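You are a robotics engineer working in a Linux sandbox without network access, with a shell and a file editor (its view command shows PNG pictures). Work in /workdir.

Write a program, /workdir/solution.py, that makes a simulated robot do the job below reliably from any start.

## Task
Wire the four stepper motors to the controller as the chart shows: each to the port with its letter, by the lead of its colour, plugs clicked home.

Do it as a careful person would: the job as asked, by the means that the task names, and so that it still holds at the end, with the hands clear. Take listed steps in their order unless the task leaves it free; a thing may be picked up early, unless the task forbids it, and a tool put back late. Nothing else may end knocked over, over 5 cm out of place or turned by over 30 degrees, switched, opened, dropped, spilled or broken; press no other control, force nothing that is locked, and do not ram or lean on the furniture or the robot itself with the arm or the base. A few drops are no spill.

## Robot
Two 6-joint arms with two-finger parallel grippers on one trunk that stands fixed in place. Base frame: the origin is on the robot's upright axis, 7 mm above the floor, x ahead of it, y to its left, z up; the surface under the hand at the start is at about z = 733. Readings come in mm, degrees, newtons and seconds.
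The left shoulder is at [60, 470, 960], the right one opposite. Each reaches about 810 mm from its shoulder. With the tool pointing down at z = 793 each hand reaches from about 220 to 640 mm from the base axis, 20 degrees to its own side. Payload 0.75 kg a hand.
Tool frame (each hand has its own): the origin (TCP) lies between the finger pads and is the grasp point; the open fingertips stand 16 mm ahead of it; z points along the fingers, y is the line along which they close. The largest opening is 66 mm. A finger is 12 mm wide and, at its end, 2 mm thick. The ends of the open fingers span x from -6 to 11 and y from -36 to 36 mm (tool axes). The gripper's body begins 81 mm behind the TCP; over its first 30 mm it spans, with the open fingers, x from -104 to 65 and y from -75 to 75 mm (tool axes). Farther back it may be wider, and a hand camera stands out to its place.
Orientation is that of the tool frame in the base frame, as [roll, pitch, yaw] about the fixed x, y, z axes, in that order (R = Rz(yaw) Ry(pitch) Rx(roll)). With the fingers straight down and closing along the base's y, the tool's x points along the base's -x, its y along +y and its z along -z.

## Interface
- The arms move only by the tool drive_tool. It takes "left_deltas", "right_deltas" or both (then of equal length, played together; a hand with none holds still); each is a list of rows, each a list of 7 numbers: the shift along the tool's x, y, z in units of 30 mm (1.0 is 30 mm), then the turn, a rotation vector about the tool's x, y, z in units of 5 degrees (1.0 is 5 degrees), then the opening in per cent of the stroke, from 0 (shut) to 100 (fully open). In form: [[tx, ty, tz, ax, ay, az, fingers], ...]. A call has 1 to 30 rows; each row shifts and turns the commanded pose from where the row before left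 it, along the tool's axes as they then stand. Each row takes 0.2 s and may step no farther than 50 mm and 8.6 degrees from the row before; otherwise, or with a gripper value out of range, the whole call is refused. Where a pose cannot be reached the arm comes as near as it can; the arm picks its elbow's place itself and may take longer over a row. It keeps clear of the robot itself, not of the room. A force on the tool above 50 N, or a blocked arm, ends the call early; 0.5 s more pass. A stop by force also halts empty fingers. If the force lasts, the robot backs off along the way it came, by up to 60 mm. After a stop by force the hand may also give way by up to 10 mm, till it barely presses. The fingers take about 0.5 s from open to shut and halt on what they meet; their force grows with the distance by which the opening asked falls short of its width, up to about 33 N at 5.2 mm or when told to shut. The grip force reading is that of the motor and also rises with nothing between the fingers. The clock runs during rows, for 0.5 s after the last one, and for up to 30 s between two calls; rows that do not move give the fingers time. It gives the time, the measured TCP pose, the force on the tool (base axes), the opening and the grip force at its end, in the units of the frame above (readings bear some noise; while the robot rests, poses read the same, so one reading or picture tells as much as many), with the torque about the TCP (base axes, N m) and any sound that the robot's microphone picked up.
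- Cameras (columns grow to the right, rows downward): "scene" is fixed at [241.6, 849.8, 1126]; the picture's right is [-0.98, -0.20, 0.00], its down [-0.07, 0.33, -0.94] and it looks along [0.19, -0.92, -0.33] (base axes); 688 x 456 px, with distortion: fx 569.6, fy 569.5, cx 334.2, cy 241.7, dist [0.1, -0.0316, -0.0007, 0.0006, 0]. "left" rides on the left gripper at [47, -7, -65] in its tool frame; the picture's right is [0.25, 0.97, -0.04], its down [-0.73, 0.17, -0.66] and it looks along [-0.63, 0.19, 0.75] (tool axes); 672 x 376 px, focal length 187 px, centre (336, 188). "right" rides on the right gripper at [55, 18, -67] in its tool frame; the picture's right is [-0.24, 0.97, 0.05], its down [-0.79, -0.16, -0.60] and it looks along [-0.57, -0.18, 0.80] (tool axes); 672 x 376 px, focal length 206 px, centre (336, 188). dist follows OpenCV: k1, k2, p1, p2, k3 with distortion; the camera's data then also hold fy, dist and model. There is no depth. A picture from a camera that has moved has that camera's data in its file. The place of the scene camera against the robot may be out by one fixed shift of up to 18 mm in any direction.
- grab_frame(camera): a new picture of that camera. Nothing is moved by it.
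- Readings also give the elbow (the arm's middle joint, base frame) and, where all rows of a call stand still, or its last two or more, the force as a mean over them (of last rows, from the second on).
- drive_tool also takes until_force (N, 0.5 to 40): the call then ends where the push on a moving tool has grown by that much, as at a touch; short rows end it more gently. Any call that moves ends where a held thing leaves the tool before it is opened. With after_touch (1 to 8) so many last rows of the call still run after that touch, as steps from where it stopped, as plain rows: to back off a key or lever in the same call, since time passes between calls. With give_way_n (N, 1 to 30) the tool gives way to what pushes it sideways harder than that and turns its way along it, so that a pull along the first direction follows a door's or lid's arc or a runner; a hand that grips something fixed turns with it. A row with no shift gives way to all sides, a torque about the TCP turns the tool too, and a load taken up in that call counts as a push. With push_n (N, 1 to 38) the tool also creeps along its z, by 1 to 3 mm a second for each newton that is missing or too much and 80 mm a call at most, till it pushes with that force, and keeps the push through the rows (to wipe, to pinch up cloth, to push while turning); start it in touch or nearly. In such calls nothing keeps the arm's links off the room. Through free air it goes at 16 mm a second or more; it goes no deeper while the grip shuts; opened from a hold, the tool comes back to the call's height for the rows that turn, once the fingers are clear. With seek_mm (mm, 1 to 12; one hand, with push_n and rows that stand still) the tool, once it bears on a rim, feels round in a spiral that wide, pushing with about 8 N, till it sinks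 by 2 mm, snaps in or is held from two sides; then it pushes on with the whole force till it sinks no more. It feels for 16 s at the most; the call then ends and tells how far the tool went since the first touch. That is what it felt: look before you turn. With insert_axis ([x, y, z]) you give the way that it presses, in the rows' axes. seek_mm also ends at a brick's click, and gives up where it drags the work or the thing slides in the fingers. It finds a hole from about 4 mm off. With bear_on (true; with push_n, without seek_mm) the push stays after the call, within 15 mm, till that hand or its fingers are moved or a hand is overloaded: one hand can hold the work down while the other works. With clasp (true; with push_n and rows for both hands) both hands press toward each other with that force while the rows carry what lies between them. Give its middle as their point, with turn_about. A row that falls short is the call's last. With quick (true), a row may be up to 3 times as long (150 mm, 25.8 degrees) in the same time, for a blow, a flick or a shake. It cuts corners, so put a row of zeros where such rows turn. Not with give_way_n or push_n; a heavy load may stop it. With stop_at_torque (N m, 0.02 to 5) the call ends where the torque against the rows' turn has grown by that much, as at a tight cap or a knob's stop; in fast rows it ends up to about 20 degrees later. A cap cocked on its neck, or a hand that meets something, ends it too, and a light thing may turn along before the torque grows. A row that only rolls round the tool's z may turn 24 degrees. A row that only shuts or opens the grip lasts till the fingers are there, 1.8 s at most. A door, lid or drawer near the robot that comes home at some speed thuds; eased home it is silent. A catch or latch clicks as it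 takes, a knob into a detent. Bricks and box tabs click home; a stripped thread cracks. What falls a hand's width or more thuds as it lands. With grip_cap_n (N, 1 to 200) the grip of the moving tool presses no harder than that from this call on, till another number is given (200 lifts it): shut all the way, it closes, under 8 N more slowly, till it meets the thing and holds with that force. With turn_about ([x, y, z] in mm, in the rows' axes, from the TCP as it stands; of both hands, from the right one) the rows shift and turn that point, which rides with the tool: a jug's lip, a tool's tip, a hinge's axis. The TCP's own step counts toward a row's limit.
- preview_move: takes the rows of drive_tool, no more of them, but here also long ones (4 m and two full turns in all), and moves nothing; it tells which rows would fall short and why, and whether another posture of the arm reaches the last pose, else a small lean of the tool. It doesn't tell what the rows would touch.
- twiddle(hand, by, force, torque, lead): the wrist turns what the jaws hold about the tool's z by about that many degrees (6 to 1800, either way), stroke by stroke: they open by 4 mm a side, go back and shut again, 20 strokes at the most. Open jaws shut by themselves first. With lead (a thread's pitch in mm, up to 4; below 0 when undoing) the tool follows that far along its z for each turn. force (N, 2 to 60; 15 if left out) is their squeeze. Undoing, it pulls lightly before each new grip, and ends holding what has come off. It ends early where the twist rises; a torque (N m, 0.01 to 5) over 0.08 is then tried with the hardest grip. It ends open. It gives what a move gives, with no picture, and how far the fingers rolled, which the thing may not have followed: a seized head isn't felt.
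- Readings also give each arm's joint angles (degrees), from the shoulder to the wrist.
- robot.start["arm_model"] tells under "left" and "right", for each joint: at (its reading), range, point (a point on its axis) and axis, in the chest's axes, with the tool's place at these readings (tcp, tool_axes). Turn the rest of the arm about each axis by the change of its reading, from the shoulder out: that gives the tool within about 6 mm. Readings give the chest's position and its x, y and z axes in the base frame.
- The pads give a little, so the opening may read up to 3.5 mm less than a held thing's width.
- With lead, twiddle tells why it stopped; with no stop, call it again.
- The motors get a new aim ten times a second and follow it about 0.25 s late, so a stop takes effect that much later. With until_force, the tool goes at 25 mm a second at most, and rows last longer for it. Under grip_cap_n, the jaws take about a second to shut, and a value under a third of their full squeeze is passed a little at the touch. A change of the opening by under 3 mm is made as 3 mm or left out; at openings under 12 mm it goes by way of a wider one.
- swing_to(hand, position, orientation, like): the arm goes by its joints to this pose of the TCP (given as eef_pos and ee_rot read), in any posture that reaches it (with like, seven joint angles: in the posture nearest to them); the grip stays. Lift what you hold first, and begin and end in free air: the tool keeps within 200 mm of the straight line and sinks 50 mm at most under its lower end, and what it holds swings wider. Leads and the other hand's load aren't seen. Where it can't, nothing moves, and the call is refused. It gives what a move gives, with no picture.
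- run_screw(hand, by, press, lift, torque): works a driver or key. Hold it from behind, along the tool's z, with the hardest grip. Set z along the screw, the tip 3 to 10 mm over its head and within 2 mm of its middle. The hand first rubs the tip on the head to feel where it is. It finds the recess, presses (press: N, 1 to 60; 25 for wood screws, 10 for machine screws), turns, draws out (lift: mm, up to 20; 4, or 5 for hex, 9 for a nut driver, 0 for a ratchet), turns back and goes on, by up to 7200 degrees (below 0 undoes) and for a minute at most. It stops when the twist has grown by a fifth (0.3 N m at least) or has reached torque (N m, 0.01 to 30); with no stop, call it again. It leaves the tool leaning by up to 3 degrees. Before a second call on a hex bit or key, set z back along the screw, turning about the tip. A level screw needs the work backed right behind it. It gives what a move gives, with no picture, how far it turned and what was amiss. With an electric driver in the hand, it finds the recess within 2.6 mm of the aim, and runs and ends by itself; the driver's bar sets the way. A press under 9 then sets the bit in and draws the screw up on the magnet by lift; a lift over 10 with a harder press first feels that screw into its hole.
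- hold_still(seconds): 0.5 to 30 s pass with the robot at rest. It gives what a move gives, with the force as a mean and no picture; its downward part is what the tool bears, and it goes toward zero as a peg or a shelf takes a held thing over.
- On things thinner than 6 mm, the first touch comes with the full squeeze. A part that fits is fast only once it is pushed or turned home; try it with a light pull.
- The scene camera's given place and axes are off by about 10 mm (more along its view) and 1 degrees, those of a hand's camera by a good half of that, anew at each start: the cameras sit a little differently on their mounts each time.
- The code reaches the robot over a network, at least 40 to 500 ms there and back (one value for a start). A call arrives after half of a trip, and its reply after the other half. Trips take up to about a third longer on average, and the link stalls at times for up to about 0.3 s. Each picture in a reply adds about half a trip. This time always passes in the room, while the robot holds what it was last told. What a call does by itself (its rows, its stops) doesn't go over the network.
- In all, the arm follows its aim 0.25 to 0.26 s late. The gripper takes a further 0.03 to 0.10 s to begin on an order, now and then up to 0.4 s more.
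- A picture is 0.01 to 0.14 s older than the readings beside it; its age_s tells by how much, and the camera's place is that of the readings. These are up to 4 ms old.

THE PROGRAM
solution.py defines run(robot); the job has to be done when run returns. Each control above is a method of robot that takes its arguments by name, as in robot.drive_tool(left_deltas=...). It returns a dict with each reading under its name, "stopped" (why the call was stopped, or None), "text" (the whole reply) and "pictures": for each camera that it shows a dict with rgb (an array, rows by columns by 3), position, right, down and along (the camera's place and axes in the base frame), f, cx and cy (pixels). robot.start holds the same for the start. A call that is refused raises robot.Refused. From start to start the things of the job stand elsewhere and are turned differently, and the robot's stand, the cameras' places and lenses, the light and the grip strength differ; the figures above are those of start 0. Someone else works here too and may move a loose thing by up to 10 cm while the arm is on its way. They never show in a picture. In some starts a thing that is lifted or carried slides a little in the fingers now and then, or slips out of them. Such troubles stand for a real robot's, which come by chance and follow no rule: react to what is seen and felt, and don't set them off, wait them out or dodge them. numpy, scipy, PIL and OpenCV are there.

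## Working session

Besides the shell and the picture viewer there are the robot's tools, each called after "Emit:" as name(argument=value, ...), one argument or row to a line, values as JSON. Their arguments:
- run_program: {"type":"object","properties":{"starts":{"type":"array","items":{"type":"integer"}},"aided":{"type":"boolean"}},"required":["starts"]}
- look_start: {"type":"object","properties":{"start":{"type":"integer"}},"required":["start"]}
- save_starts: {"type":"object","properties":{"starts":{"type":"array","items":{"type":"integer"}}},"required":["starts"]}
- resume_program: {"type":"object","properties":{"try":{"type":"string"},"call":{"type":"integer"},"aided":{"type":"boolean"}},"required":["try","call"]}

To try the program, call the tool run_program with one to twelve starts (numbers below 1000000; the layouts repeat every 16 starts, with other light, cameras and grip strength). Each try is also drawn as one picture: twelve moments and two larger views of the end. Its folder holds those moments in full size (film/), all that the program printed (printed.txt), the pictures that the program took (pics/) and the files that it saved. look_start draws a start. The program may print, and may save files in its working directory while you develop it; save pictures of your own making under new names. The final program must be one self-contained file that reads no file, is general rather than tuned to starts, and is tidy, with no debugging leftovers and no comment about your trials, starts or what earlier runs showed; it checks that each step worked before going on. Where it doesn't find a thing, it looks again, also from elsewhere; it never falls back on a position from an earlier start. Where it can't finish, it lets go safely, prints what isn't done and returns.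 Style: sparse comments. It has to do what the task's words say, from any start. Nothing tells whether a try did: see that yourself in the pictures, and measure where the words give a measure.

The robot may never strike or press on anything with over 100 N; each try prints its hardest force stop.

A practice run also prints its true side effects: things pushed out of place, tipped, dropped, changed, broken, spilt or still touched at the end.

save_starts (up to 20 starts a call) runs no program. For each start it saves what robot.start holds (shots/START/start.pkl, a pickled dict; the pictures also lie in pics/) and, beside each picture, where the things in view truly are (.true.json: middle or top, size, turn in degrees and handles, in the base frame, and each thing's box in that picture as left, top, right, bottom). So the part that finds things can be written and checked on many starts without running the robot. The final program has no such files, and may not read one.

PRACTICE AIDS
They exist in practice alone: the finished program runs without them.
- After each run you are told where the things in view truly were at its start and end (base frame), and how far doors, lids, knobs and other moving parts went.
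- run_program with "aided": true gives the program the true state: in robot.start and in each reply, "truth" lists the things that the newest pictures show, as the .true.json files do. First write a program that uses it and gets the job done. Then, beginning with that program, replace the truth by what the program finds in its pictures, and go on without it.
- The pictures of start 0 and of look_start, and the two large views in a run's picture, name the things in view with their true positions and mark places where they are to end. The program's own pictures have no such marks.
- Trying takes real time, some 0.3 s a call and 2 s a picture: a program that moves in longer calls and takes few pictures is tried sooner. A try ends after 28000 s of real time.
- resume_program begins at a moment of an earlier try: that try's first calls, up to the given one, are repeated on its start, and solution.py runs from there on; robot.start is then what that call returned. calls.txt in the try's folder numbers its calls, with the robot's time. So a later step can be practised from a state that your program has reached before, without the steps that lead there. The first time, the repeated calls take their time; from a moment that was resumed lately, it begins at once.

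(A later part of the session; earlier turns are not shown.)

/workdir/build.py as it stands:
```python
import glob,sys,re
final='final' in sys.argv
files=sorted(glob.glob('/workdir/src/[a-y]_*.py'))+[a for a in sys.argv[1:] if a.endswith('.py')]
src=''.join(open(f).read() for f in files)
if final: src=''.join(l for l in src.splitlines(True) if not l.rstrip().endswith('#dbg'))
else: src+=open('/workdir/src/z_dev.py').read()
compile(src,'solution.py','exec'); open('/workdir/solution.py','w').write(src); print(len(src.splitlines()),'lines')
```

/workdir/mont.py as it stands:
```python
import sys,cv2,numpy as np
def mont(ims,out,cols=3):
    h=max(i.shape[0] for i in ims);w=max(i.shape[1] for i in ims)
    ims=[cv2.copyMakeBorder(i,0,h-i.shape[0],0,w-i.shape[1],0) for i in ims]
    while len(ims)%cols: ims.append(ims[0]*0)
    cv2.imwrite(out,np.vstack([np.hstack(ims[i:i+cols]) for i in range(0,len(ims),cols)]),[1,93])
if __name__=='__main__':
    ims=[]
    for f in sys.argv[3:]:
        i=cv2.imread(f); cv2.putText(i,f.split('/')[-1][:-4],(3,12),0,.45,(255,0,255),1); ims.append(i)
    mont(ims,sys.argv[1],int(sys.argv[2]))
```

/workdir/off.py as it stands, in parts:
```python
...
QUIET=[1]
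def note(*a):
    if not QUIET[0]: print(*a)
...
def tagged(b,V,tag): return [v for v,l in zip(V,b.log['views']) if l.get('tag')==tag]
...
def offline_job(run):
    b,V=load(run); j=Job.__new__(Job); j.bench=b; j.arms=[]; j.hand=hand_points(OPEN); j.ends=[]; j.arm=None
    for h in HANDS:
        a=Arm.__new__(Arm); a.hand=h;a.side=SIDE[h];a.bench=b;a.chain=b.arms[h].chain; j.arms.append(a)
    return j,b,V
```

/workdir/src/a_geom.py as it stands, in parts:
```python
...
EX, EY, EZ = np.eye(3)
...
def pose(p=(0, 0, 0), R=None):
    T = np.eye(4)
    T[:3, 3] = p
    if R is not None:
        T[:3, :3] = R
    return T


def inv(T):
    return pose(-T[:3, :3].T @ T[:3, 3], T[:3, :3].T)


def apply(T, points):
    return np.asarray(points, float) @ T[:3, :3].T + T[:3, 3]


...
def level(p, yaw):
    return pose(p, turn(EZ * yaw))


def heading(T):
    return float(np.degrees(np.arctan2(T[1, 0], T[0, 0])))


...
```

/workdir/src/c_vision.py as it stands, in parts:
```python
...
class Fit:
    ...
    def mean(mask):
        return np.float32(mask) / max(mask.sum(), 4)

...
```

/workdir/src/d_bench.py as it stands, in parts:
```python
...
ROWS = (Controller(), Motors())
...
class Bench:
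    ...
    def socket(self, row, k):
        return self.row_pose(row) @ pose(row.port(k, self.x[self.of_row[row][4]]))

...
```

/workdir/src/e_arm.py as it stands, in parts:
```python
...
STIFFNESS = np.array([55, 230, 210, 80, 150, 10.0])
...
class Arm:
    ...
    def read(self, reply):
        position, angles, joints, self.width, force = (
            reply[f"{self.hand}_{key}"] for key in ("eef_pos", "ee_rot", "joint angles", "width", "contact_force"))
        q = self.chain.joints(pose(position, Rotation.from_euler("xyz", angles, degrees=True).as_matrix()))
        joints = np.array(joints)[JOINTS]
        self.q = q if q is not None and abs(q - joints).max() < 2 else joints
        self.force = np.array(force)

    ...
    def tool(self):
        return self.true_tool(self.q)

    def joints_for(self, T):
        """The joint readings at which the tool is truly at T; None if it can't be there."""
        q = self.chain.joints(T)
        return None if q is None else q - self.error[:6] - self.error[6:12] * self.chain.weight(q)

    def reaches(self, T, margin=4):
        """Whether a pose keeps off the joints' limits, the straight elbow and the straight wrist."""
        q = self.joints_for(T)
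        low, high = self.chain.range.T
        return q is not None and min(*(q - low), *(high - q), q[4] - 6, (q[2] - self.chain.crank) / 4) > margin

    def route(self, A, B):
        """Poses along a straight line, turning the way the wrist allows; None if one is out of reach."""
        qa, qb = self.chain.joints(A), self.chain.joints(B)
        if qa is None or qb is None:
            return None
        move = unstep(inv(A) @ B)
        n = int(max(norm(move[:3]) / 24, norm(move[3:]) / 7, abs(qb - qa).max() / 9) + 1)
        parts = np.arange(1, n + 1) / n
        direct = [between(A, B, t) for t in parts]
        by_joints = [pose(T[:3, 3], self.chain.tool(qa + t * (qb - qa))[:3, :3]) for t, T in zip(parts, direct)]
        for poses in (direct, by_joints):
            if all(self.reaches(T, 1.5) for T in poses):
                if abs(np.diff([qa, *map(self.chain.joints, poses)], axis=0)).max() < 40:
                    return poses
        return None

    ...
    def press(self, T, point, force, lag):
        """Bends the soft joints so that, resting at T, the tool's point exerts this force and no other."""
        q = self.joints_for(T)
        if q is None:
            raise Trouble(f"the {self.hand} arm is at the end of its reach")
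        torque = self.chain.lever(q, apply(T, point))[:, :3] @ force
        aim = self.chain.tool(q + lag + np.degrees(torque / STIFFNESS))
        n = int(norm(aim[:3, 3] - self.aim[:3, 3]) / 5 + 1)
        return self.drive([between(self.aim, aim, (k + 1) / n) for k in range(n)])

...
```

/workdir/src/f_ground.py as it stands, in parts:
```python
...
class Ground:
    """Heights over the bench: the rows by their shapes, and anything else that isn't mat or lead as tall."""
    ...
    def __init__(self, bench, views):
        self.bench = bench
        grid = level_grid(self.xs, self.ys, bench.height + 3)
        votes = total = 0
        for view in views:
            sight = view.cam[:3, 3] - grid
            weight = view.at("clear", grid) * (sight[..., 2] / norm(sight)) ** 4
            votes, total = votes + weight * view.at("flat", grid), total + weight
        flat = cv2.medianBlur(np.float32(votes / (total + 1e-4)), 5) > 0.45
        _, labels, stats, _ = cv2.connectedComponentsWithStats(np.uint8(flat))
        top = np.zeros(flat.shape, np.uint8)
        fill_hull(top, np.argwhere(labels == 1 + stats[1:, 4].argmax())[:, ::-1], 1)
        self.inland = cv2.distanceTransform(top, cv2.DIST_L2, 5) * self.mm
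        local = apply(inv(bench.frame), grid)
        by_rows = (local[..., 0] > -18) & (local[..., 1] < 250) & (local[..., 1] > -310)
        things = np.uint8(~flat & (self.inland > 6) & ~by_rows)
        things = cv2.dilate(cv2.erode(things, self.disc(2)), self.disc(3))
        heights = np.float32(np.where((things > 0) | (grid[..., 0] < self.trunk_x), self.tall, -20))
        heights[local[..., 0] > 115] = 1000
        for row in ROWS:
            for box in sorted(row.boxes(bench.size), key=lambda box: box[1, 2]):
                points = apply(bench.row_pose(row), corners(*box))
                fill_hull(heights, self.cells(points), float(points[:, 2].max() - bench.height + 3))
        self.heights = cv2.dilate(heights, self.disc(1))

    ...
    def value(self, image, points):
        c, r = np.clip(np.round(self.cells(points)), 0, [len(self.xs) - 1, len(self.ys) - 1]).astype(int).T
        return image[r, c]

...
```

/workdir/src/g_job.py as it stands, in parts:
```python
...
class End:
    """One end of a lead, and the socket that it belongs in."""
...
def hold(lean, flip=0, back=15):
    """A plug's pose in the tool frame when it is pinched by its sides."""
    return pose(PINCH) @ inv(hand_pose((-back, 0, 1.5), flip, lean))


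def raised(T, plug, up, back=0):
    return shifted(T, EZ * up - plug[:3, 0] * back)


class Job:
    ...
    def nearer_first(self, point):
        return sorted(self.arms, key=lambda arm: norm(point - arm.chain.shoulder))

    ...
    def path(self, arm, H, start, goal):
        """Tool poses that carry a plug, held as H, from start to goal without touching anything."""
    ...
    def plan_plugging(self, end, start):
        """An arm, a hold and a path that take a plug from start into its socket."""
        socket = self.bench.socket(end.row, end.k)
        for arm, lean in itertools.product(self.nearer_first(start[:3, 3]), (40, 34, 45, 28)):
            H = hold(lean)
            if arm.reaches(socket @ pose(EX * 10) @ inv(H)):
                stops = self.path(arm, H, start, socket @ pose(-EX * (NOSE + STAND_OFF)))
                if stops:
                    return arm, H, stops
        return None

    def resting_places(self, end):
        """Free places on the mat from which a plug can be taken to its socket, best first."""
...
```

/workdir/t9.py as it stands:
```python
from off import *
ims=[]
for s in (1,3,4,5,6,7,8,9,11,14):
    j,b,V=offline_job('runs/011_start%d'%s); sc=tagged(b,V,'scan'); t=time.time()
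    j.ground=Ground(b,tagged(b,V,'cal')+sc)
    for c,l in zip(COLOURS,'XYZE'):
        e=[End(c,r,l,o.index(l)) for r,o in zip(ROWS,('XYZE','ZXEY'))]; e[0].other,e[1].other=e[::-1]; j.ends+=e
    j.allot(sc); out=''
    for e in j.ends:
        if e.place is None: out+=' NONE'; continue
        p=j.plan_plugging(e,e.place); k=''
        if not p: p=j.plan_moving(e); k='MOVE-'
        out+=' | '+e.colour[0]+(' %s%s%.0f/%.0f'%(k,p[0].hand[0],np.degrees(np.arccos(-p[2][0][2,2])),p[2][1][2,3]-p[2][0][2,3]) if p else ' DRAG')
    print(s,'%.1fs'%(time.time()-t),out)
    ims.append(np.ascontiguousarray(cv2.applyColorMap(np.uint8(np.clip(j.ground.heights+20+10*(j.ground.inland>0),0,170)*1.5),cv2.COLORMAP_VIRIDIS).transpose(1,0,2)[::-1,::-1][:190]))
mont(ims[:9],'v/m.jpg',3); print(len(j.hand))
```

View /workdir/v/m.jpg

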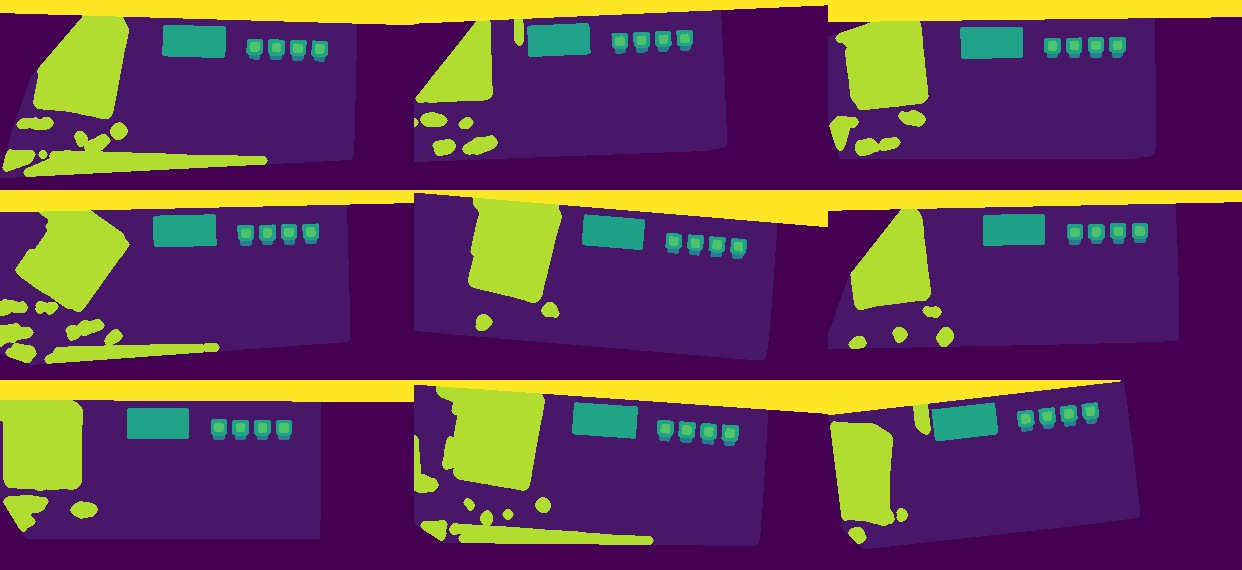

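```bash
cd /workdir && python3 - <<'EOF'
s=open('src/f_ground.py').read()
old=s[s.index("        _, labels, stats, _ = cv2.connectedComponentsWithStats(np.uint8(flat))"):s.index("        things = np.uint8(~flat")]
new='''        x, y, _ = np.moveaxis(apply(inv(bench.frame), grid), -1, 0)
        front = -150 - (flat & (abs(y) < 200) & (x < -150)).sum() * self.mm ** 2 / 400
        right = -(flat & (abs(x + 160) < 100) & (y < 0)).sum() * self.mm ** 2 / 200
        self.inland = np.minimum(x - front, y - right)
        note("edges", front, right)  #dbg
        by_rows = (x > -18) & (y < 275) & (y > -310)
'''
s=s.replace(old,new).replace("heights[local[..., 0] > 115]","heights[x > 115]").replace("(self.inland > 6)","(self.inland > 3)")
open('src/f_ground.py','w').write(s)
s=open('t9.py').read()
s=s.replace("        out+=' | '+e.colour[0]","        if k: out+=' | '+e.colour[0]+'(%.0f,%.0f,%.0f)'%(*e.place[:2,3],heading(e.place))").replace("    j.ground=Ground(b,tagged(b,V,'cal')+sc)","    QUIET[0]=0;j.ground=Ground(b,tagged(b,V,'cal')+sc);QUIET[0]=1")
open('t9.py','w').write(s)
EOF
python3 t9.py
```

```text
edges -299.94 -347.31
1 4.6s  | r(506,195,116) MOVE-l20/45 | r(529,-311,-68) DRAG
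edges -300.8625 -348.84
3 3.8s  | r(438,-159,-92) DRAG | g(275,-195,-116) MOVE-r25/45
edges -299.0625 -347.985
4 3.3s  | r(428,238,132) MOVE-l10/45 | g(373,-139,-92) MOVE-r25/45
edges -300.435 -348.21
5 3.2s  | r(517,184,68) DRAG | r(556,-305,-108) MOVE-r20/135 | b(506,-193,-92) MOVE-r10/45
edges -300.48 -348.84
6 3.0s  | r(490,165,76) MOVE-l25/45 | b(546,165,84) DRAG | b(416,-325,-148) MOVE-r10/45
edges -301.83000000000004 -349.245
7 3.6s  | r(559,-322,-76) MOVE-r10/45
edges -300.435 -347.805
8 2.8s  | g(259,-152,-92) MOVE-r25/45 | b(490,-114,-76) MOVE-r10/45
edges -299.15250000000003 -347.265
9 3.3s  | r(502,255,92) MOVE-l10/45 | r(471,-245,-140) MOVE-r10/45
edges -299.8275 -348.75
11 3.2s  | r(424,296,140) MOVE-l10/45 | r(552,-163,-92) DRAG | g(418,-111,-84) MOVE-r20/45 | b(406,254,156) MOVE-l10/45
edges -299.9175 -345.735
14 3.7s  | r(492,-257,-108) MOVE-r10/45
2642
```

```bash
cd /workdir && cat > t10.py <<'EOF'
from off import *
for s,row,k,p in ((1,1,1,(529,-311,-68)),(3,1,1,(438,-159,-92)),(5,0,0,(517,184,68))):
    j,b,V=offline_job('runs/011_start%d'%s); j.ground=Ground(b,tagged(b,V,'cal')+tagged(b,V,'scan'))
    e=End('red',ROWS[row],'X',k); e.place=level((*p[:2],b.height+7),p[2]); j.ends=[e]; a=j.arms[row]
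    R=list(j.resting_places(e)); print(s,len(R),b.socket(e.row,k)[:3,3])
    for lean in (40,25,10,-5):
        for flip in (0,180):
            A=e.place@inv(hold(lean,flip)); pts=apply(A,j.hand); bad=pts[:,2]-b.height<j.ground.value(j.ground.heights,pts)
            q=a.joints_for(A)
            print('  ',lean,flip,None if q is None else q.round(),a.reaches(A),bad.sum(),j.hand[bad].mean(0).round() if bad.any() else '',sum(j.path(a,hold(lean,flip),e.place,g) is not None for g in R))
EOF
python3 t10.py
```

```text
1 39 [ 542.47 -147.93  778.01]
   40 0 [ 38.  52.  76. -44.  71. -54.] True 135 [  3. -29. -18.] 0
   40 180 [ 6. 53. 73. 37. 73. 55.] True 74 [ 12.  27. -13.] 0
   25 0 [ 33.  46.  80. -31.  62. -64.] True 184 [ 10. -31. -23.] 0
   25 180 [11. 47. 78. 25. 64. 65.] True 157 [ 14.  33. -28.] 0
   10 0 [ 26.  43.  82. -15.  57. -79.] True 225 [  7. -33. -28.] 0
   10 180 [17. 44. 81.  9. 58. 78.] True 201 [ 10.  35. -30.] 0
   -5 0 [ 20.  43.  82.   3.  57. -96.] True 218 [ -0. -34. -28.] 0
   -5 180 [24. 43. 82. -9. 56. 95.] True 225 [  1.  34. -28.] 0
3 0 [565.19  -3.73 762.19]
   40 0 [ 51.  83.  15. -28. 115. -41.] False 0  0
   40 180 [ 27.  41. 103.  69.  37.  60.] True 0  0
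   25 0 [ 48.  61.  52. -18.  87. -36.] True 0  0
   25 180 [32. 40. 97. 36. 35. 94.] True 0  0
   10 0 [ 45.  51.  70. -10.  67. -40.] True 0  0
   10 180 [ 38.  42.  88.   9.  45. 122.] True 0  0
   -5 0 [ 40.  44.  83.   3.  50. -51.] True 0  0
   -5 180 [ 43.  47.  77.  -6.  60. 137.] True 0  0
5 36 [550.48 190.53 769.58]
   40 0 [ 47.  69.  39. -34.  90. -58.] False 0  0
   40 180 [18. 56. 68. 46. 66. 66.] True 313 [-31. -27. -62.] 0
   25 0 [ 42.  60.  52. -22.  77. -61.] True 9 [ 14.  47. -46.] 0
   25 180 [23. 52. 69. 31. 61. 78.] True 227 [-33. -27. -59.] 0
   10 0 [ 37.  54.  60.  -8.  67. -69.] True 24 [ 12.  43. -41.] 0
   10 180 [29. 51. 67. 13. 60. 93.] True 111 [-22. -34. -47.] 0
   -5 0 [ 32.  51.  66.   8.  61. -82.] True 51 [ 13.  40. -39.] 0
   -5 180 [ 35.  52.  63.  -3.  65. 106.] True 42 [-11. -40. -38.] 0
```

```bash
cd /workdir && cat > t10.py <<'EOF'
from off import *
j,b,V=offline_job('runs/011_start3'); j.ground=Ground(b,tagged(b,V,'cal')+tagged(b,V,'scan'))
S=b.socket(ROWS[1],1)
for a in j.arms:
  for lean in (40,45):
    H=hold(lean); B=S@pose(-EX*31)@inv(H); st=S@level((-110,0,-21.5),0); A=st@inv(H)
    pts=apply(B,j.hand); bad=pts[:,2]-b.height<j.ground.value(j.ground.heights,pts)
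    stops=[A, raised(A, st, 45, 15), raised(B, S, 24, 10), B]
    print(a.hand,lean,a.joints_for(S@pose(EX*10)@inv(H)),a.reaches(S@pose(EX*10)@inv(H)),a.joints_for(A),bad.sum(),[a.route(x,y) is not None for x,y in zip(stops,stops[1:])],a.chain.crank,a.chain.range[:3].ravel())
EOF
python3 t10.py
```

```text
left 40 [  53.39   75.78   23.86  -38.19   61.57 -109.9 ] False [ 63.92  59.43  62.24 -49.71  52.17 -82.95] 0 [True, True, True] 11.223712059288792 [-175.  175. -104.   70.    2.  178.]
left 45 [  54.47   72.99   32.05  -46.33   56.75 -101.75] False [ 65.24  60.03  63.86 -57.27  52.53 -75.86] 0 [True, True, True] 11.223712059288792 [-175.  175. -104.   70.    2.  178.]
right 40 [  52.47   67.58   40.79  -41.54   50.9  -109.78] False [ 62.66  54.11  73.8  -56.11  43.9  -81.71] 0 [True, True, True] 11.230180104620906 [-175.  175. -104.   70.    2.  178.]
right 45 [  53.49   66.28   46.08  -50.67   47.28 -100.89] False [ 63.97  54.71  75.63 -65.13  44.52 -72.78] 0 [True, True, True] 11.230180104620906 [-175.  175. -104.   70.    2.  178.]
```

```bash
cd /workdir && python3 - <<'EOF'
s=open('src/e_arm.py').read()
old=s[s.index("        low, high = self.chain.range.T\n        return q is not None and min("):s.index("    def route(")]
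new='''        if q is None:
            return False
        room = np.minimum(q - self.chain.range[:, 0], self.chain.range[:, 1] - q) * [1, 3, 1, 1, 1, 1]
        return min(*room, q[4] - 6, (q[2] - self.chain.crank) / 4) > margin

'''
s=s.replace(old,new)
s=s.replace("aim = self.chain.tool(q + lag + np.degrees(torque / STIFFNESS))","low, high = self.chain.range.T\n        aim = self.chain.tool(np.clip(q + lag + np.degrees(torque / STIFFNESS), low + 0.5, high - 0.5))")
open('src/e_arm.py','w').write(s)
s=open('src/g_job.py').read()
s=s.replace('''        for arm, lean in itertools.product(self.nearer_first(start[:3, 3]), (40, 34, 45, 28)):
            H = hold(lean)
            if arm.reaches(socket @ pose(EX * 10) @ inv(H)):''','''        holds = [hold(40), hold(34), hold(45), hold(28), hold(45, back=21)]
        for margin, arm, H in itertools.product((9, 3), self.nearer_first(start[:3, 3]), holds):
            if arm.reaches(socket @ inv(H), margin):''')
open('src/g_job.py','w').write(s)
EOF
cat > t10.py <<'EOF'
from off import *
for s in (1,3,4,5,6,7,8,9,11,14):
    j,b,V=offline_job('runs/011_start%d'%s); out=''
    for r in ROWS:
        for k in range(4):
            o=[(q[1],q[4],a.hand[0]) for a in j.arms for q in [a.joints_for(b.socket(r,k)@inv(hold(40)))] if q is not None]
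            out+=' %.0f/%.0f%s'%min(o)
    print(s,out)
EOF
python3 t10.py; python3 build.py
```

```text
1  41/29l 45/34l 50/40l 56/46l 49/41r 42/33r 36/26r 31/21r
3  34/20l 37/22l 39/26l 43/30l 57/45l 65/50r 54/38r 47/30r
4  33/21l 36/25l 40/29l 44/34l 62/52l 52/41r 45/33r 39/26r
5  39/26l 43/31l 48/36l 54/42l 54/41r 46/32r 40/25r 36/20r
6  43/25l 46/30l 51/35l 57/41l 49/42r 42/34r 36/29r 32/24r
7  40/30l 44/34l 48/40l 54/46l 54/40r 46/32r 40/25r 35/19r
8  35/18l 38/21l 41/25l 45/29l 59/45l 56/45r 48/36r 41/29r
9  39/25l 43/30l 48/35l 53/41l 51/45r 43/37r 36/31r 31/25r
11  30/20l 33/23l 36/26l 40/30l 55/45l 70/59l 57/37r 49/28r
14  37/23l 40/27l 44/32l 49/37l 57/46r 48/36r 41/29r 36/22r
1459 lines
```

Emit:
run_program(
  starts=[1,0],
  aided=true,
)

```text
start 1: the program ran to its end; ended at 1784 s after 1383 calls; force stops 1, the hardest at 50 N; side effects: none; picture: runs/013_start1/film.png
truly, at the start (base frame, mm): green motor lead middle [278.0, -13.0, 750.0]; green motor plug middle [290.0, 233.0, 754.0], turned -5.0 degrees; green motor plug middle [308.0, -260.0, 754.0], turned -166.0 degrees; yellow motor lead middle [337.0, -75.0, 750.0]; yellow motor plug middle [346.0, 174.0, 754.0], turned -2.0 degrees; yellow motor plug middle [331.0, -324.0, 754.0], turned 178.0 degrees; blue motor lead middle [388.0, -32.0, 750.0]; blue motor plug middle [429.0, 209.0, 754.0], turned -15.0 degrees; blue motor plug middle [403.0, -275.0, 754.0], turned 174.0 degrees; red motor lead middle [515.0, -58.0, 750.0]; red motor plug middle [505.0, 184.0, 754.0], turned 29.0 degrees; red motor plug middle [520.0, -298.0, 754.0], turned -160.0 degrees; dropper bottle middle [320.0, 321.0, 802.0], turned -91.0 degrees; dusting brush middle [291.0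, 369.0, 803.0], turned -77.0 degrees; grease pot middle [294.0, 441.0, 781.0], turned -85.0 degrees
truly, at the end (base frame, mm): green motor lead middle [452.0, -22.0, 761.0]; green motor plug middle [502.0, 170.0, 754.0], turned -26.0 degrees; green motor plug middle [526.0, -80.0, 777.0], turned -91.0 degrees; yellow motor lead middle [459.0, -70.0, 758.0]; yellow motor plug middle [532.0, 123.0, 777.0], turned -88.0 degrees; yellow motor plug middle [521.0, -274.0, 777.0], turned -95.0 degrees; blue motor lead middle [381.0, -103.0, 755.0]; blue motor plug middle [463.0, 36.0, 759.0], turned -79.0 degrees; blue motor plug middle [523.0, -210.0, 778.0], turned -92.0 degrees; red motor lead middle [452.0, 13.0, 760.0]; red motor plug middle [533.0, 168.0, 776.0], turned -93.0 degrees; red motor plug middle [525.0, -146.0, 777.0], turned -89.0 degrees; dusting brush middle [291.0, 369.0, 803.0], turned -77.0 degrees; dropper bottle middle [320.0, 321.0, 802.0], turned -91.0 degrees; cleaning caddy middle [512.0, 431.0, 769.0], turned -100.0 degrees
green lead to Z of the controller: the left arm was stopped: stopped in row 4 (left hand): the arm was blocked; the commanded pose is now the measured one
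red lead to X of the motors: its plug wouldn't go in
green lead to Z of the controller: its plug wasn't found
green lead to Z of the controller: its plug wasn't found
blue lead to E of the controller: the left arm was stopped: stopped in row 4 (left hand): the arm was blocked; the commanded pose is now the measured one
blue lead to E of the controller: the left arm was stopped: stopped in row 4 (left hand): the arm was blocked; the commanded pose is now the measured one
blue lead to E of the controller: the left arm was stopped: stopped in row 4 (left hand): the arm was blocked; the commanded pose is now the measured one
green lead to Z of the motors: its plug isn't between the fingers
green lead to Z of the motors: its plug isn't between the fingers
green lead to Z of the motors: its plug isn't between the fingers
blue lead to E of the motors: its plug isn't between the fingers
blue lead to E of the motors: its plug isn't between the fingers
blue lead to E of the motors: the right arm was stopped: stopped in row 3 (right hand): the arm was blocked; the commanded pose is now the measured one
green lead to Z of the controller: its plug wasn't found
green lead to Z of the controller: its plug wasn't found
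green lead to Z of the controller: its plug wasn't found
blue lead to E of the controller: its plug has gone
blue lead to E of the controller: its plug wouldn't go in
blue lead to E of the controller: its plug has gone
blue lead to E of the motors: the right arm was stopped: stopped in row 4 (right hand): the force on the tool passed its limit at 50 N (the readings are from after the stop); the commanded pose is now the measured one
green lead to Z of the controller: its plug wasn't found
green lead to Z of the controller: its plug wasn't found
green lead to Z of the controller: its plug wasn't found
blue lead to E of the controller: its plug has gone
blue lead to E of the controller: its plug has gone
blue lead to E of the controller: its plug has gone
Not done: ['green lead to Z of the controller', 'blue lead to E of the controller']

start 0: the program crashed; ended at 251 s after 138 calls; force stops 0; side effects: none; picture: runs/013_start0/film.png
truly, at the start (base frame, mm): green motor lead middle [355.0, 122.0, 736.0]; green motor plug middle [395.0, 367.0, 740.0], turned 1.0 degrees; green motor plug middle [267.0, -108.0, 740.0], turned 153.0 degrees; yellow motor lead middle [334.0, 35.0, 736.0]; yellow motor plug middle [280.0, 275.0, 740.0], turned -3.0 degrees; yellow motor plug middle [380.0, -208.0, 740.0], turned -166.0 degrees; blue motor lead middle [499.0, 138.0, 736.0]; blue motor plug middle [482.0, 373.0, 740.0], turned 14.0 degrees; blue motor plug middle [440.0, -77.0, 740.0], turned 128.0 degrees; red motor lead middle [510.0, 123.0, 736.0]; red motor plug middle [422.0, 347.0, 740.0], turned 33.0 degrees; red motor plug middle [500.0, -114.0, 740.0], turned 163.0 degrees; dropper bottle middle [259.0, 430.0, 786.0], turned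 -122.0 degrees; dusting brush middle [327.0, 485.0, 788.0], turned -133.0 degrees
truly, at the end (base frame, mm): green motor lead middle [338.0, 211.0, 736.0]; green motor plug middle [396.0, 440.0, 740.0], turned -15.0 degrees; green motor plug middle [423.0, 12.0, 740.0], turned -117.0 degrees; yellow motor lead middle [331.0, 13.0, 736.0]; yellow motor plug middle [284.0, 251.0, 740.0], turned 0.0 degrees; yellow motor plug middle [482.0, -145.0, 740.0], turned -90.0 degrees; blue motor lead middle [499.0, 138.0, 736.0]; blue motor plug middle [482.0, 373.0, 740.0], turned 14.0 degrees; blue motor plug middle [440.0, -77.0, 740.0], turned 129.0 degrees; red motor lead middle [355.0, 139.0, 737.0]; red motor plug middle [439.0, 369.0, 740.0], turned -16.0 degrees; red motor plug middle [381.0, -69.0, 740.0], turned -130.0 degrees; dropper bottle middle [259.0, 430.0, 786.0], turned -122.0 degrees; dusting brush middle [327.0, 485.0, 788.0], turned -133.0 degrees; cleaning caddy middle [480.0, 578.0, 754.0], turned -52.0 degrees
e(f"the {self.hand} arm can't reach {T[:3, 3].round()}")
<run_path>.Trouble: the right arm can't reach [399. -17. 883.]

During handling of the above exception, another exception occurred:

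Traceback (most recent call last):
  File "solution.py", line 1454, in run
    _run(robot)
    ~~~~^^^^^^^
  File "solution.py", line 1428, in run
    job.wire()
    ~~~~~~~~^^
  File "solution.py", line 1422, in wire
    self.lay_down(end)
    ~~~~~~~~~~~~~^^^^^
  File "solution.py", line 1390, in lay_down
    self.let_go()
    ~~~~~~~~~~~^^
  File "solution.py", line 1322, in let_go
    arm.go(shifted(arm.tool, EZ * 25 - arm.tool[:3, 2] * 20))
    ~~~~~~^^^^^^^^^^^^^^^^^^^^^^^^^^^^^^^^^^^^^^^^^^^^^^^^^^^
  File "solution.py", line 833, in go
    raise Trouble(f"the {self.hand} arm can't reach {T[:3, 3].round()}")
<run_path>.Trouble: the right arm can't reach [403. -16. 864.]
Traceback (most recent call last):
  File "solution.py", line 1418, in wire
    self.work_on(end)
    ~~~~~~~~~~~~^^^^^
  File "solution.py", line 1393, in work_on
    view = self.peek(end)
  File "solution.py", line 1164, in peek
    view = self.view_from(level(p, self.arm.side * yaw) @ hand_pose((-70, 0, 0), 0, 25))
  File "solution.py", line 1034, in view_from
    self.travel(T)
    ~~~~~~~~~~~^^^
  File "solution.py", line 1024, in travel
    arm.go(up)
    ~~~~~~^^^^
  File "solution.py", line 833, in go
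    raise Trouble(f"the {self.hand} arm can't reach {T[:3, 3].round()}")
<run_path>.Trouble: the right arm can't reach [399. -17. 883.]

During handling of the above exception, another exception occurred:

Traceback (most recent call last):
  File "solution.py", line 1454, in run
    _run(robot)
    ~~~~^^^^^^^
  File "solution.py", line 1428, in run
    job.wire()
    ~~~~~~~~^^
  File "solution.py", line 1422, in wire
    self.lay_down(end)
    ~~~~~~~~~~~~~^^^^^
  File "solution.py", line 1390, in lay_down
    self.let_go()
    ~~~~~~~~~~~^^
  File "solution.py", line 1322, in let_go
    arm.go(shifted(arm.tool, EZ * 25 - arm.tool[:3, 2] * 20))
    ~~~~~~^^^^^^^^^^^^^^^^^^^^^^^^^^^^^^^^^^^^^^^^^^^^^^^^^^^
  File "solution.py", line 833, in go
    raise Trouble(f"the {self.hand} arm can't reach {T[:3, 3].round()}")
<run_path>.Trouble: the right arm can't reach [403. -16. 864.]
```

```bash
cd /workdir && wc -l src/*.py && cat src/a_geom.py src/b_chain.py
```

```text
   95 src/a_geom.py
   62 src/b_chain.py
  477 src/c_vision.py
  102 src/d_bench.py
  151 src/e_arm.py
   72 src/f_ground.py
  471 src/g_job.py
   29 src/z_dev.py
 1459 total
"""Wires four stepper motors to their controller as the wall chart shows."""
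import itertools

import cv2
import numpy as np
from scipy.spatial.transform import Rotation

HANDS = ("left", "right")
SIDE = {"left": 1, "right": -1}
EX, EY, EZ = np.eye(3)


# ---------------------------------------------------------------- geometry

def turn(vector):
    """Rotation matrix of a rotation vector in degrees."""
    return cv2.Rodrigues(np.radians(np.asarray(vector, float)))[0]


def turn_of(R):
    return Rotation.from_matrix(R).as_rotvec(degrees=True)


def pose(p=(0, 0, 0), R=None):
    T = np.eye(4)
    T[:3, 3] = p
    if R is not None:
        T[:3, :3] = R
    return T


def inv(T):
    return pose(-T[:3, :3].T @ T[:3, 3], T[:3, :3].T)


def apply(T, points):
    return np.asarray(points, float) @ T[:3, :3].T + T[:3, 3]


def step(x):
    return pose(x[:3], turn(x[3:6]))


def unstep(T):
    return np.r_[T[:3, 3], turn_of(T[:3, :3])]


def shifted(T, offset):
    return pose(T[:3, 3] + offset, T[:3, :3])


def level(p, yaw):
    return pose(p, turn(EZ * yaw))


def heading(T):
    return float(np.degrees(np.arctan2(T[1, 0], T[0, 0])))


def wrap(angle):
    return (angle + 180) % 360 - 180


def hand_pose(p, yaw, lean):
    """Tool pose with the camera side toward yaw and the fingers leaning that way from straight down."""
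    return pose(p, turn(EZ * yaw) @ turn(-EY * lean) @ np.diag([1.0, -1, -1]))


def between(A, B, t):
    return pose(A[:3, 3] + t * (B[:3, 3] - A[:3, 3]), A[:3, :3] @ turn(t * turn_of(A[:3, :3].T @ B[:3, :3])))


def norm(v):
    return np.linalg.norm(v, axis=-1)


def jacobian(fun, x, h=1e-4):
    r = fun(x)
    return r, np.stack([(fun(x + d) - r) / h for d in np.eye(len(x)) * h], 1)


def hidden(eye, points, boxes):
    """Which points are behind one of the boxes (low corner, high corner) as seen from eye."""
    ray = eye - points
    ray = np.where(np.abs(ray) < 1e-9, 1e-9, ray)
    out = np.zeros(len(points), bool)
    for low, high in boxes:
        a, b = (np.add(low, 0.05) - points) / ray, (np.subtract(high, 0.05) - points) / ray
        out |= np.maximum(np.minimum(a, b).max(1), 0) < np.minimum(np.maximum(a, b).min(1), 1)
    return out


def corners(low, high):
    return np.array(list(itertools.product(*zip(low, high))), float)


# ---------------------------------------------------------------- kinematics

JOINTS = [0, 1, 3, 4, 5, 6]


class Chain:
    """Waist, shoulder, elbow and a spherical wrist, with the lengths of the robot's arm model."""

    def __init__(self, model, chest):
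        at = np.array(model["at"])[JOINTS]
        points = np.array(model["point"])[JOINTS] + chest
        self.range = np.array(model["range"])[JOINTS]
        self.sense = np.sign(model["axis"][0][2])
        self.shoulder = points[1]
        upper = points[2] - points[1]
        self.upper, self.fore = norm(upper), norm(points[4] - points[2])
        self.hand = norm(np.add(model["tcp"], chest) - points[4])
        self.crank = np.degrees(np.arctan2(upper @ turn(EZ * self.sense * at[0])[:, 0], upper[2])) - at[1]

    def frames(self, q):
        """Tool pose, and a point on and the direction of each joint's axis."""
        s = self.sense
        waist = turn(EZ * s * q[0])
        elbow = self.shoulder + waist @ turn(EY * (q[1] + self.crank))[:, 2] * self.upper
        fore = waist @ turn(EY * (q[1] + q[2])) @ turn(EZ * s * q[3])
        wrist = elbow + fore[:, 2] * self.fore
        R = fore @ turn(EY * q[4]) @ turn(EZ * s * q[5])
        points = np.array([self.shoulder, self.shoulder, elbow, wrist, wrist, wrist])
        axes = np.array([s * EZ, waist[:, 1], waist[:, 1], s * fore[:, 2], fore[:, 1], s * R[:, 2]])
        return pose(wrist + R[:, 2] * self.hand, R), points, axes

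    def tool(self, q):
        return self.frames(q)[0]

    def joints(self, T):
        """Joint angles for a tool pose, elbow up; None where the arm is too short."""
        w = T[:3, 3] - T[:3, 2] * self.hand - self.shoulder
        d, a, b = norm(w), self.upper, self.fore
        if not abs(a - b) + 1 < d < a + b:
            return None
        waist = np.degrees(np.arctan2(w[1], w[0]))
        slope = np.degrees(np.arccos(w[2] / d))
        upper = slope - np.degrees(np.arccos((a * a + d * d - b * b) / (2 * a * d))) - self.crank
        fore = slope + np.degrees(np.arccos((b * b + d * d - a * a) / (2 * b * d)))
        R = (turn(EZ * waist) @ turn(EY * fore)).T @ T[:3, :3]
        roll, bend, spin = np.degrees([np.arctan2(R[1, 2], R[0, 2]), np.arccos(np.clip(R[2, 2], -1, 1)),
                                       np.arctan2(R[2, 1], -R[2, 0])])
        return np.array([self.sense * waist, upper, fore - upper, self.sense * roll, bend, self.sense * spin])

    def lever(self, q, point):
        """Matrix from force (N) and moment (N m) at a point to the joints' torques."""
        _, points, axes = self.frames(q)
        return np.c_[np.cross(axes, point - points) / 1000, axes]

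    def weight(self, q):
        """Rough torque of the arm's own weight on each joint."""
        T, points, axes = self.frames(q)
        masses = [(0.8, 0.3 * points[1] + 0.7 * points[2], 2), (0.8, 0.45 * points[2] + 0.55 * points[3], 3),
                  (0.85, apply(T, [-12, 0, -95]), 6)]
        return sum(9.81e-3 * kg * np.cross(centre - points, axes)[:, 2] * (np.arange(6) < n) for kg, centre, n in masses)
```

```bash
cd /workdir && cat src/e_arm.py src/f_ground.py src/z_dev.py
```

```text
# ---------------------------------------------------------------- moving an arm

STROKE = 66.0
STIFFNESS = np.array([55, 230, 210, 80, 150, 10.0])
PLAY = np.array([[-0.25, -0.9, -0.35, -0.25, -0.25, -0.25], [0.2, 0.4, 0.5, 0.25, 0.25, 0.25]])


class Trouble(Exception):
    """A step didn't go as it should."""


class Arm:
    """Moves one arm to true poses, allowing for its reading errors and the friction in its joints."""

    def __init__(self, robot, hand, bench):
        self.robot, self.hand, self.side, self.bench = robot, hand, SIDE[hand], bench
        self.chain = Chain(robot.start["arm_model"][hand], np.round(robot.start["chest position"]))
        self.mat_tint, self.play, self.opening = np.array([-0.28, -0.1]), PLAY.copy(), STROKE
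        self.read(robot.start)
        self.aim = self.chain.tool(self.q)

    def read(self, reply):
        position, angles, joints, self.width, force = (
            reply[f"{self.hand}_{key}"] for key in ("eef_pos", "ee_rot", "joint angles", "width", "contact_force"))
        q = self.chain.joints(pose(position, Rotation.from_euler("xyz", angles, degrees=True).as_matrix()))
        joints = np.array(joints)[JOINTS]
        self.q = q if q is not None and abs(q - joints).max() < 2 else joints
        self.force = np.array(force)

    @property
    def error(self):
        return self.bench.x[self.bench.of_arm[self.hand]]

    def true_tool(self, q, error=None):
        error = self.error if error is None else error
        return self.chain.tool(q + error[:6] + error[6:12] * self.chain.weight(q))

    @property
    def tool(self):
        return self.true_tool(self.q)

    def joints_for(self, T):
        """The joint readings at which the tool is truly at T; None if it can't be there."""
        q = self.chain.joints(T)
        return None if q is None else q - self.error[:6] - self.error[6:12] * self.chain.weight(q)

    def reaches(self, T, margin=4):
        """Whether a pose keeps off the joints' limits, the straight elbow and the straight wrist."""
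        q = self.joints_for(T)
        if q is None:
            return False
        room = np.minimum(q - self.chain.range[:, 0], self.chain.range[:, 1] - q) * [1, 3, 1, 1, 1, 1]
        return min(*room, q[4] - 6, (q[2] - self.chain.crank) / 4) > margin

    def route(self, A, B):
        """Poses along a straight line, turning the way the wrist allows; None if one is out of reach."""
        qa, qb = self.chain.joints(A), self.chain.joints(B)
        if qa is None or qb is None:
            return None
        move = unstep(inv(A) @ B)
        n = int(max(norm(move[:3]) / 24, norm(move[3:]) / 7, abs(qb - qa).max() / 9) + 1)
        parts = np.arange(1, n + 1) / n
        direct = [between(A, B, t) for t in parts]
        by_joints = [pose(T[:3, 3], self.chain.tool(qa + t * (qb - qa))[:3, :3]) for t, T in zip(parts, direct)]
        for poses in (direct, by_joints):
            if all(self.reaches(T, 1.5) for T in poses):
                if abs(np.diff([qa, *map(self.chain.joints, poses)], axis=0)).max() < 40:
                    return poses
        return None

    def drive(self, aims, **options):
        """Commands these poses one after the other. Gives the reply's text."""
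        rows, text = [], ""
        for aim in aims:
            move = unstep(inv(self.aim) @ aim)
            n, start = int(max(norm(move[:3]) / 40, norm(move[3:]) / 8) + 1), self.aim
            for k in range(n):
                before, self.aim = self.aim, between(start, aim, (k + 1) / n)
                rows.append([*(unstep(inv(before) @ self.aim) / [30, 30, 30, 5, 5, 5]).round(7).tolist(),
                             100 * self.opening / STROKE])
        for k in range(0, len(rows), 30):
            reply = self.robot.drive_tool(**{self.hand + "_deltas": rows[k:k + 30]}, **options)
            self.read(reply)
            text += reply["text"]
            trace(self, reply, options)  #dbg
            if reply["stopped"] or "out of reach" in reply["text"]:
                self.aim = self.chain.tool(self.q)
                raise Trouble(f"the {self.hand} arm was stopped: {reply['stopped'] or 'out of reach'}")
        return text

    def go(self, T):
        """A free move in a straight line."""
        poses = self.route(self.tool, T)
        if poses is None:
            raise Trouble(f"the {self.hand} arm can't reach {T[:3, 3].round()}")
        self.drive([self.chain.tool(self.joints_for(T) + PLAY.mean(0)) for T in poses])
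        self.play = (self.play + PLAY) / 2

    def glide(self, point, goal, pace=6.0):
        """Brings a point of the tool straight to a goal without turning, leading each joint by its play."""
        start, q, aim, aims = apply(self.tool, point), self.q, self.aim, []
        before, n = q, int(norm(goal - start) / pace + 1)
        for t in np.arange(1, n + 1) / n:
            for _ in range(40):
                wanted = self.chain.joints(aim)
                if wanted is None:
                    raise Trouble(f"the {self.hand} arm can't reach {goal.round()}")
                rest = np.clip(q, wanted - self.play[1], wanted - self.play[0])
                miss = start + t * (goal - start) - apply(self.true_tool(rest), point)
                if norm(miss) < 0.15:
                    break
                aim = shifted(aim, 0.7 * miss)
            q = rest
            aims.append(aim)
        text = self.drive(aims)
        lag, moved = self.chain.joints(self.aim) - self.q, self.q - before
        self.play = np.clip([np.where(moved < -0.08, lag, np.minimum(lag, self.play[0])),
                             np.where(moved > 0.08, lag, np.maximum(lag, self.play[1]))], -2.5, 2.5)
        return text

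    def creep(self, point, frame, short):
        """Advances a point of the tool along a frame's x axis in small steps, steering onto that axis."""
        for _ in range(14):
            x, *aside = apply(inv(frame) @ self.tool, point)
            if x > -short:
                break
            steer = np.clip(-0.7 * np.array(aside), -1, 1)
            self.drive([shifted(self.aim, frame[:3, :3] @ np.r_[min(2.2, 0.7 - short - x), steer])])

    def press(self, T, point, force, lag):
        """Bends the soft joints so that, resting at T, the tool's point exerts this force and no other."""
        q = self.joints_for(T)
        if q is None:
            raise Trouble(f"the {self.hand} arm is at the end of its reach")
        torque = self.chain.lever(q, apply(T, point))[:, :3] @ force
        low, high = self.chain.range.T
        aim = self.chain.tool(np.clip(q + lag + np.degrees(torque / STIFFNESS), low + 0.5, high - 0.5))
        n = int(norm(aim[:3, 3] - self.aim[:3, 3]) / 5 + 1)
        return self.drive([between(self.aim, aim, (k + 1) / n) for k in range(n)])

    def grip(self, opening, **options):
        self.opening = opening
        self.drive([self.aim] * 3, **options)

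    def look(self):
        reply = self.robot.grab_frame(camera=self.hand)
        view = View(reply["pictures"][self.hand], self)
        keep(view, reply)  #dbg
        return view


# ---------------------------------------------------------------- what stands in the hand's way

def skin(near, far, spacing=7):
    """Points all over the sides of a prism between two outlines."""
    def fill(a, b):
        return np.linspace(a, b, int(norm(a - b).max() / spacing) + 2)

    rings = fill(np.array(near, float), np.array(far, float))
    return np.concatenate([fill(ring[k - 1], ring[k])[1:] for ring in rings for k in range(len(ring))])


def hand_points(opening):
    parts = []
    for side in (1, -1):
        sections = [s[[0, 1, 3, 2]] for s in finger_sections(opening, side)]
        parts += [skin(near, far, 5) for near, far in zip(sections, sections[1:])]
    for half, outline in ((62, ((-30, -81), (30, -81), (30, -150), (-30, -150))),
                          (30, ((30, -56), (72, -56), (72, -110), (30, -110))),
                          (23, ((-102, -94), (-60, -78), (-30, -110), (-113, -116)))):
        parts.append(skin(*([(x, y, z) for x, z in outline] for y in (half, -half))))
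    return np.concatenate(parts)


class Ground:
    """Heights over the bench: the rows by their shapes, and anything else that isn't mat or lead as tall."""
    mm, tall, trunk_x = 3.0, 120.0, 140.0
    xs, ys = np.arange(0, 720, mm), np.arange(-560, 680, mm)

    def __init__(self, bench, views):
        self.bench = bench
        grid = level_grid(self.xs, self.ys, bench.height + 3)
        votes = total = 0
        for view in views:
            sight = view.cam[:3, 3] - grid
            weight = view.at("clear", grid) * (sight[..., 2] / norm(sight)) ** 4
            votes, total = votes + weight * view.at("flat", grid), total + weight
        flat = cv2.medianBlur(np.float32(votes / (total + 1e-4)), 5) > 0.45
        x, y, _ = np.moveaxis(apply(inv(bench.frame), grid), -1, 0)
        front = -150 - (flat & (abs(y) < 200) & (x < -150)).sum() * self.mm ** 2 / 400
        right = -(flat & (abs(x + 160) < 100) & (y < 0)).sum() * self.mm ** 2 / 200
        self.inland = np.minimum(x - front, y - right)
        note("edges", front, right)  #dbg
        by_rows = (x > -18) & (y < 275) & (y > -310)
        things = np.uint8(~flat & (self.inland > 3) & ~by_rows)
        things = cv2.dilate(cv2.erode(things, self.disc(2)), self.disc(3))
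        heights = np.float32(np.where((things > 0) | (grid[..., 0] < self.trunk_x), self.tall, -20))
        heights[x > 115] = 1000
        for row in ROWS:
            for box in sorted(row.boxes(bench.size), key=lambda box: box[1, 2]):
                points = apply(bench.row_pose(row), corners(*box))
                fill_hull(heights, self.cells(points), float(points[:, 2].max() - bench.height + 3))
        self.heights = cv2.dilate(heights, self.disc(1))

    @staticmethod
    def disc(radius):
        return cv2.getStructuringElement(cv2.MORPH_ELLIPSE, (2 * radius + 1,) * 2)

    def cells(self, points):
        return (points[..., :2] - [self.xs[0], self.ys[0]]) / self.mm

    def value(self, image, points):
        c, r = np.clip(np.round(self.cells(points)), 0, [len(self.xs) - 1, len(self.ys) - 1]).astype(int).T
        return image[r, c]

    def clear(self, poses, points):
        for T in poses:
            p = apply(T, points)
            if (p[:, 2] - self.bench.height < self.value(self.heights, p)).any():
                return False
        return True


import pickle, time as _time, traceback
np.set_printoptions(precision=2, suppress=True, linewidth=220)
LOG = {"views": [], "moves": []}
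CLOCK = [0.0, 0]
def note(*a):
    with open("notes.txt", "a") as f:
        print("%6.1f #%d" % tuple(CLOCK), *[round(float(x), 2) if isinstance(x, (float, np.floating)) else x for x in a], file=f)
def trace(arm, reply, options):
    CLOCK[0] = reply["time"]; CLOCK[1] += 1
    extra = [l for l in reply["text"].split("\n") if not l.startswith(("time", "left_", "right_", "chest", "left joints", "right joints"))]
    if extra: note("TEXT", extra)
    LOG["moves"].append(dict(hand=arm.hand, aim=arm.aim, q=arm.q, force=arm.force, width=arm.width, t=reply["time"], options=options, n=CLOCK[1], moment=reply[arm.hand + "_moment"]))
def keep(view, reply):
    CLOCK[1] += 1
    view.truth = reply.get("truth"); view.n = CLOCK[1]
    LOG["views"].append(dict(hand=view.arm.hand, q=view.q, width=view.width, x=view.arm.bench.x.copy(), n=CLOCK[1], truth=view.truth, tint=view.arm.mat_tint,
                             pic={k: v for k, v in reply["pictures"][view.arm.hand].items() if k != "rgb"}))
_run = run
def run(robot):
    LOG["model"] = robot.start["arm_model"]; t = _time.process_time()
    try:
        _run(robot)
    except Exception:
        traceback.print_exc(file=__import__("sys").stdout); raise
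    finally:
        note("cpu", _time.process_time() - t)
        pickle.dump(LOG, open("log.pkl", "wb"))
```

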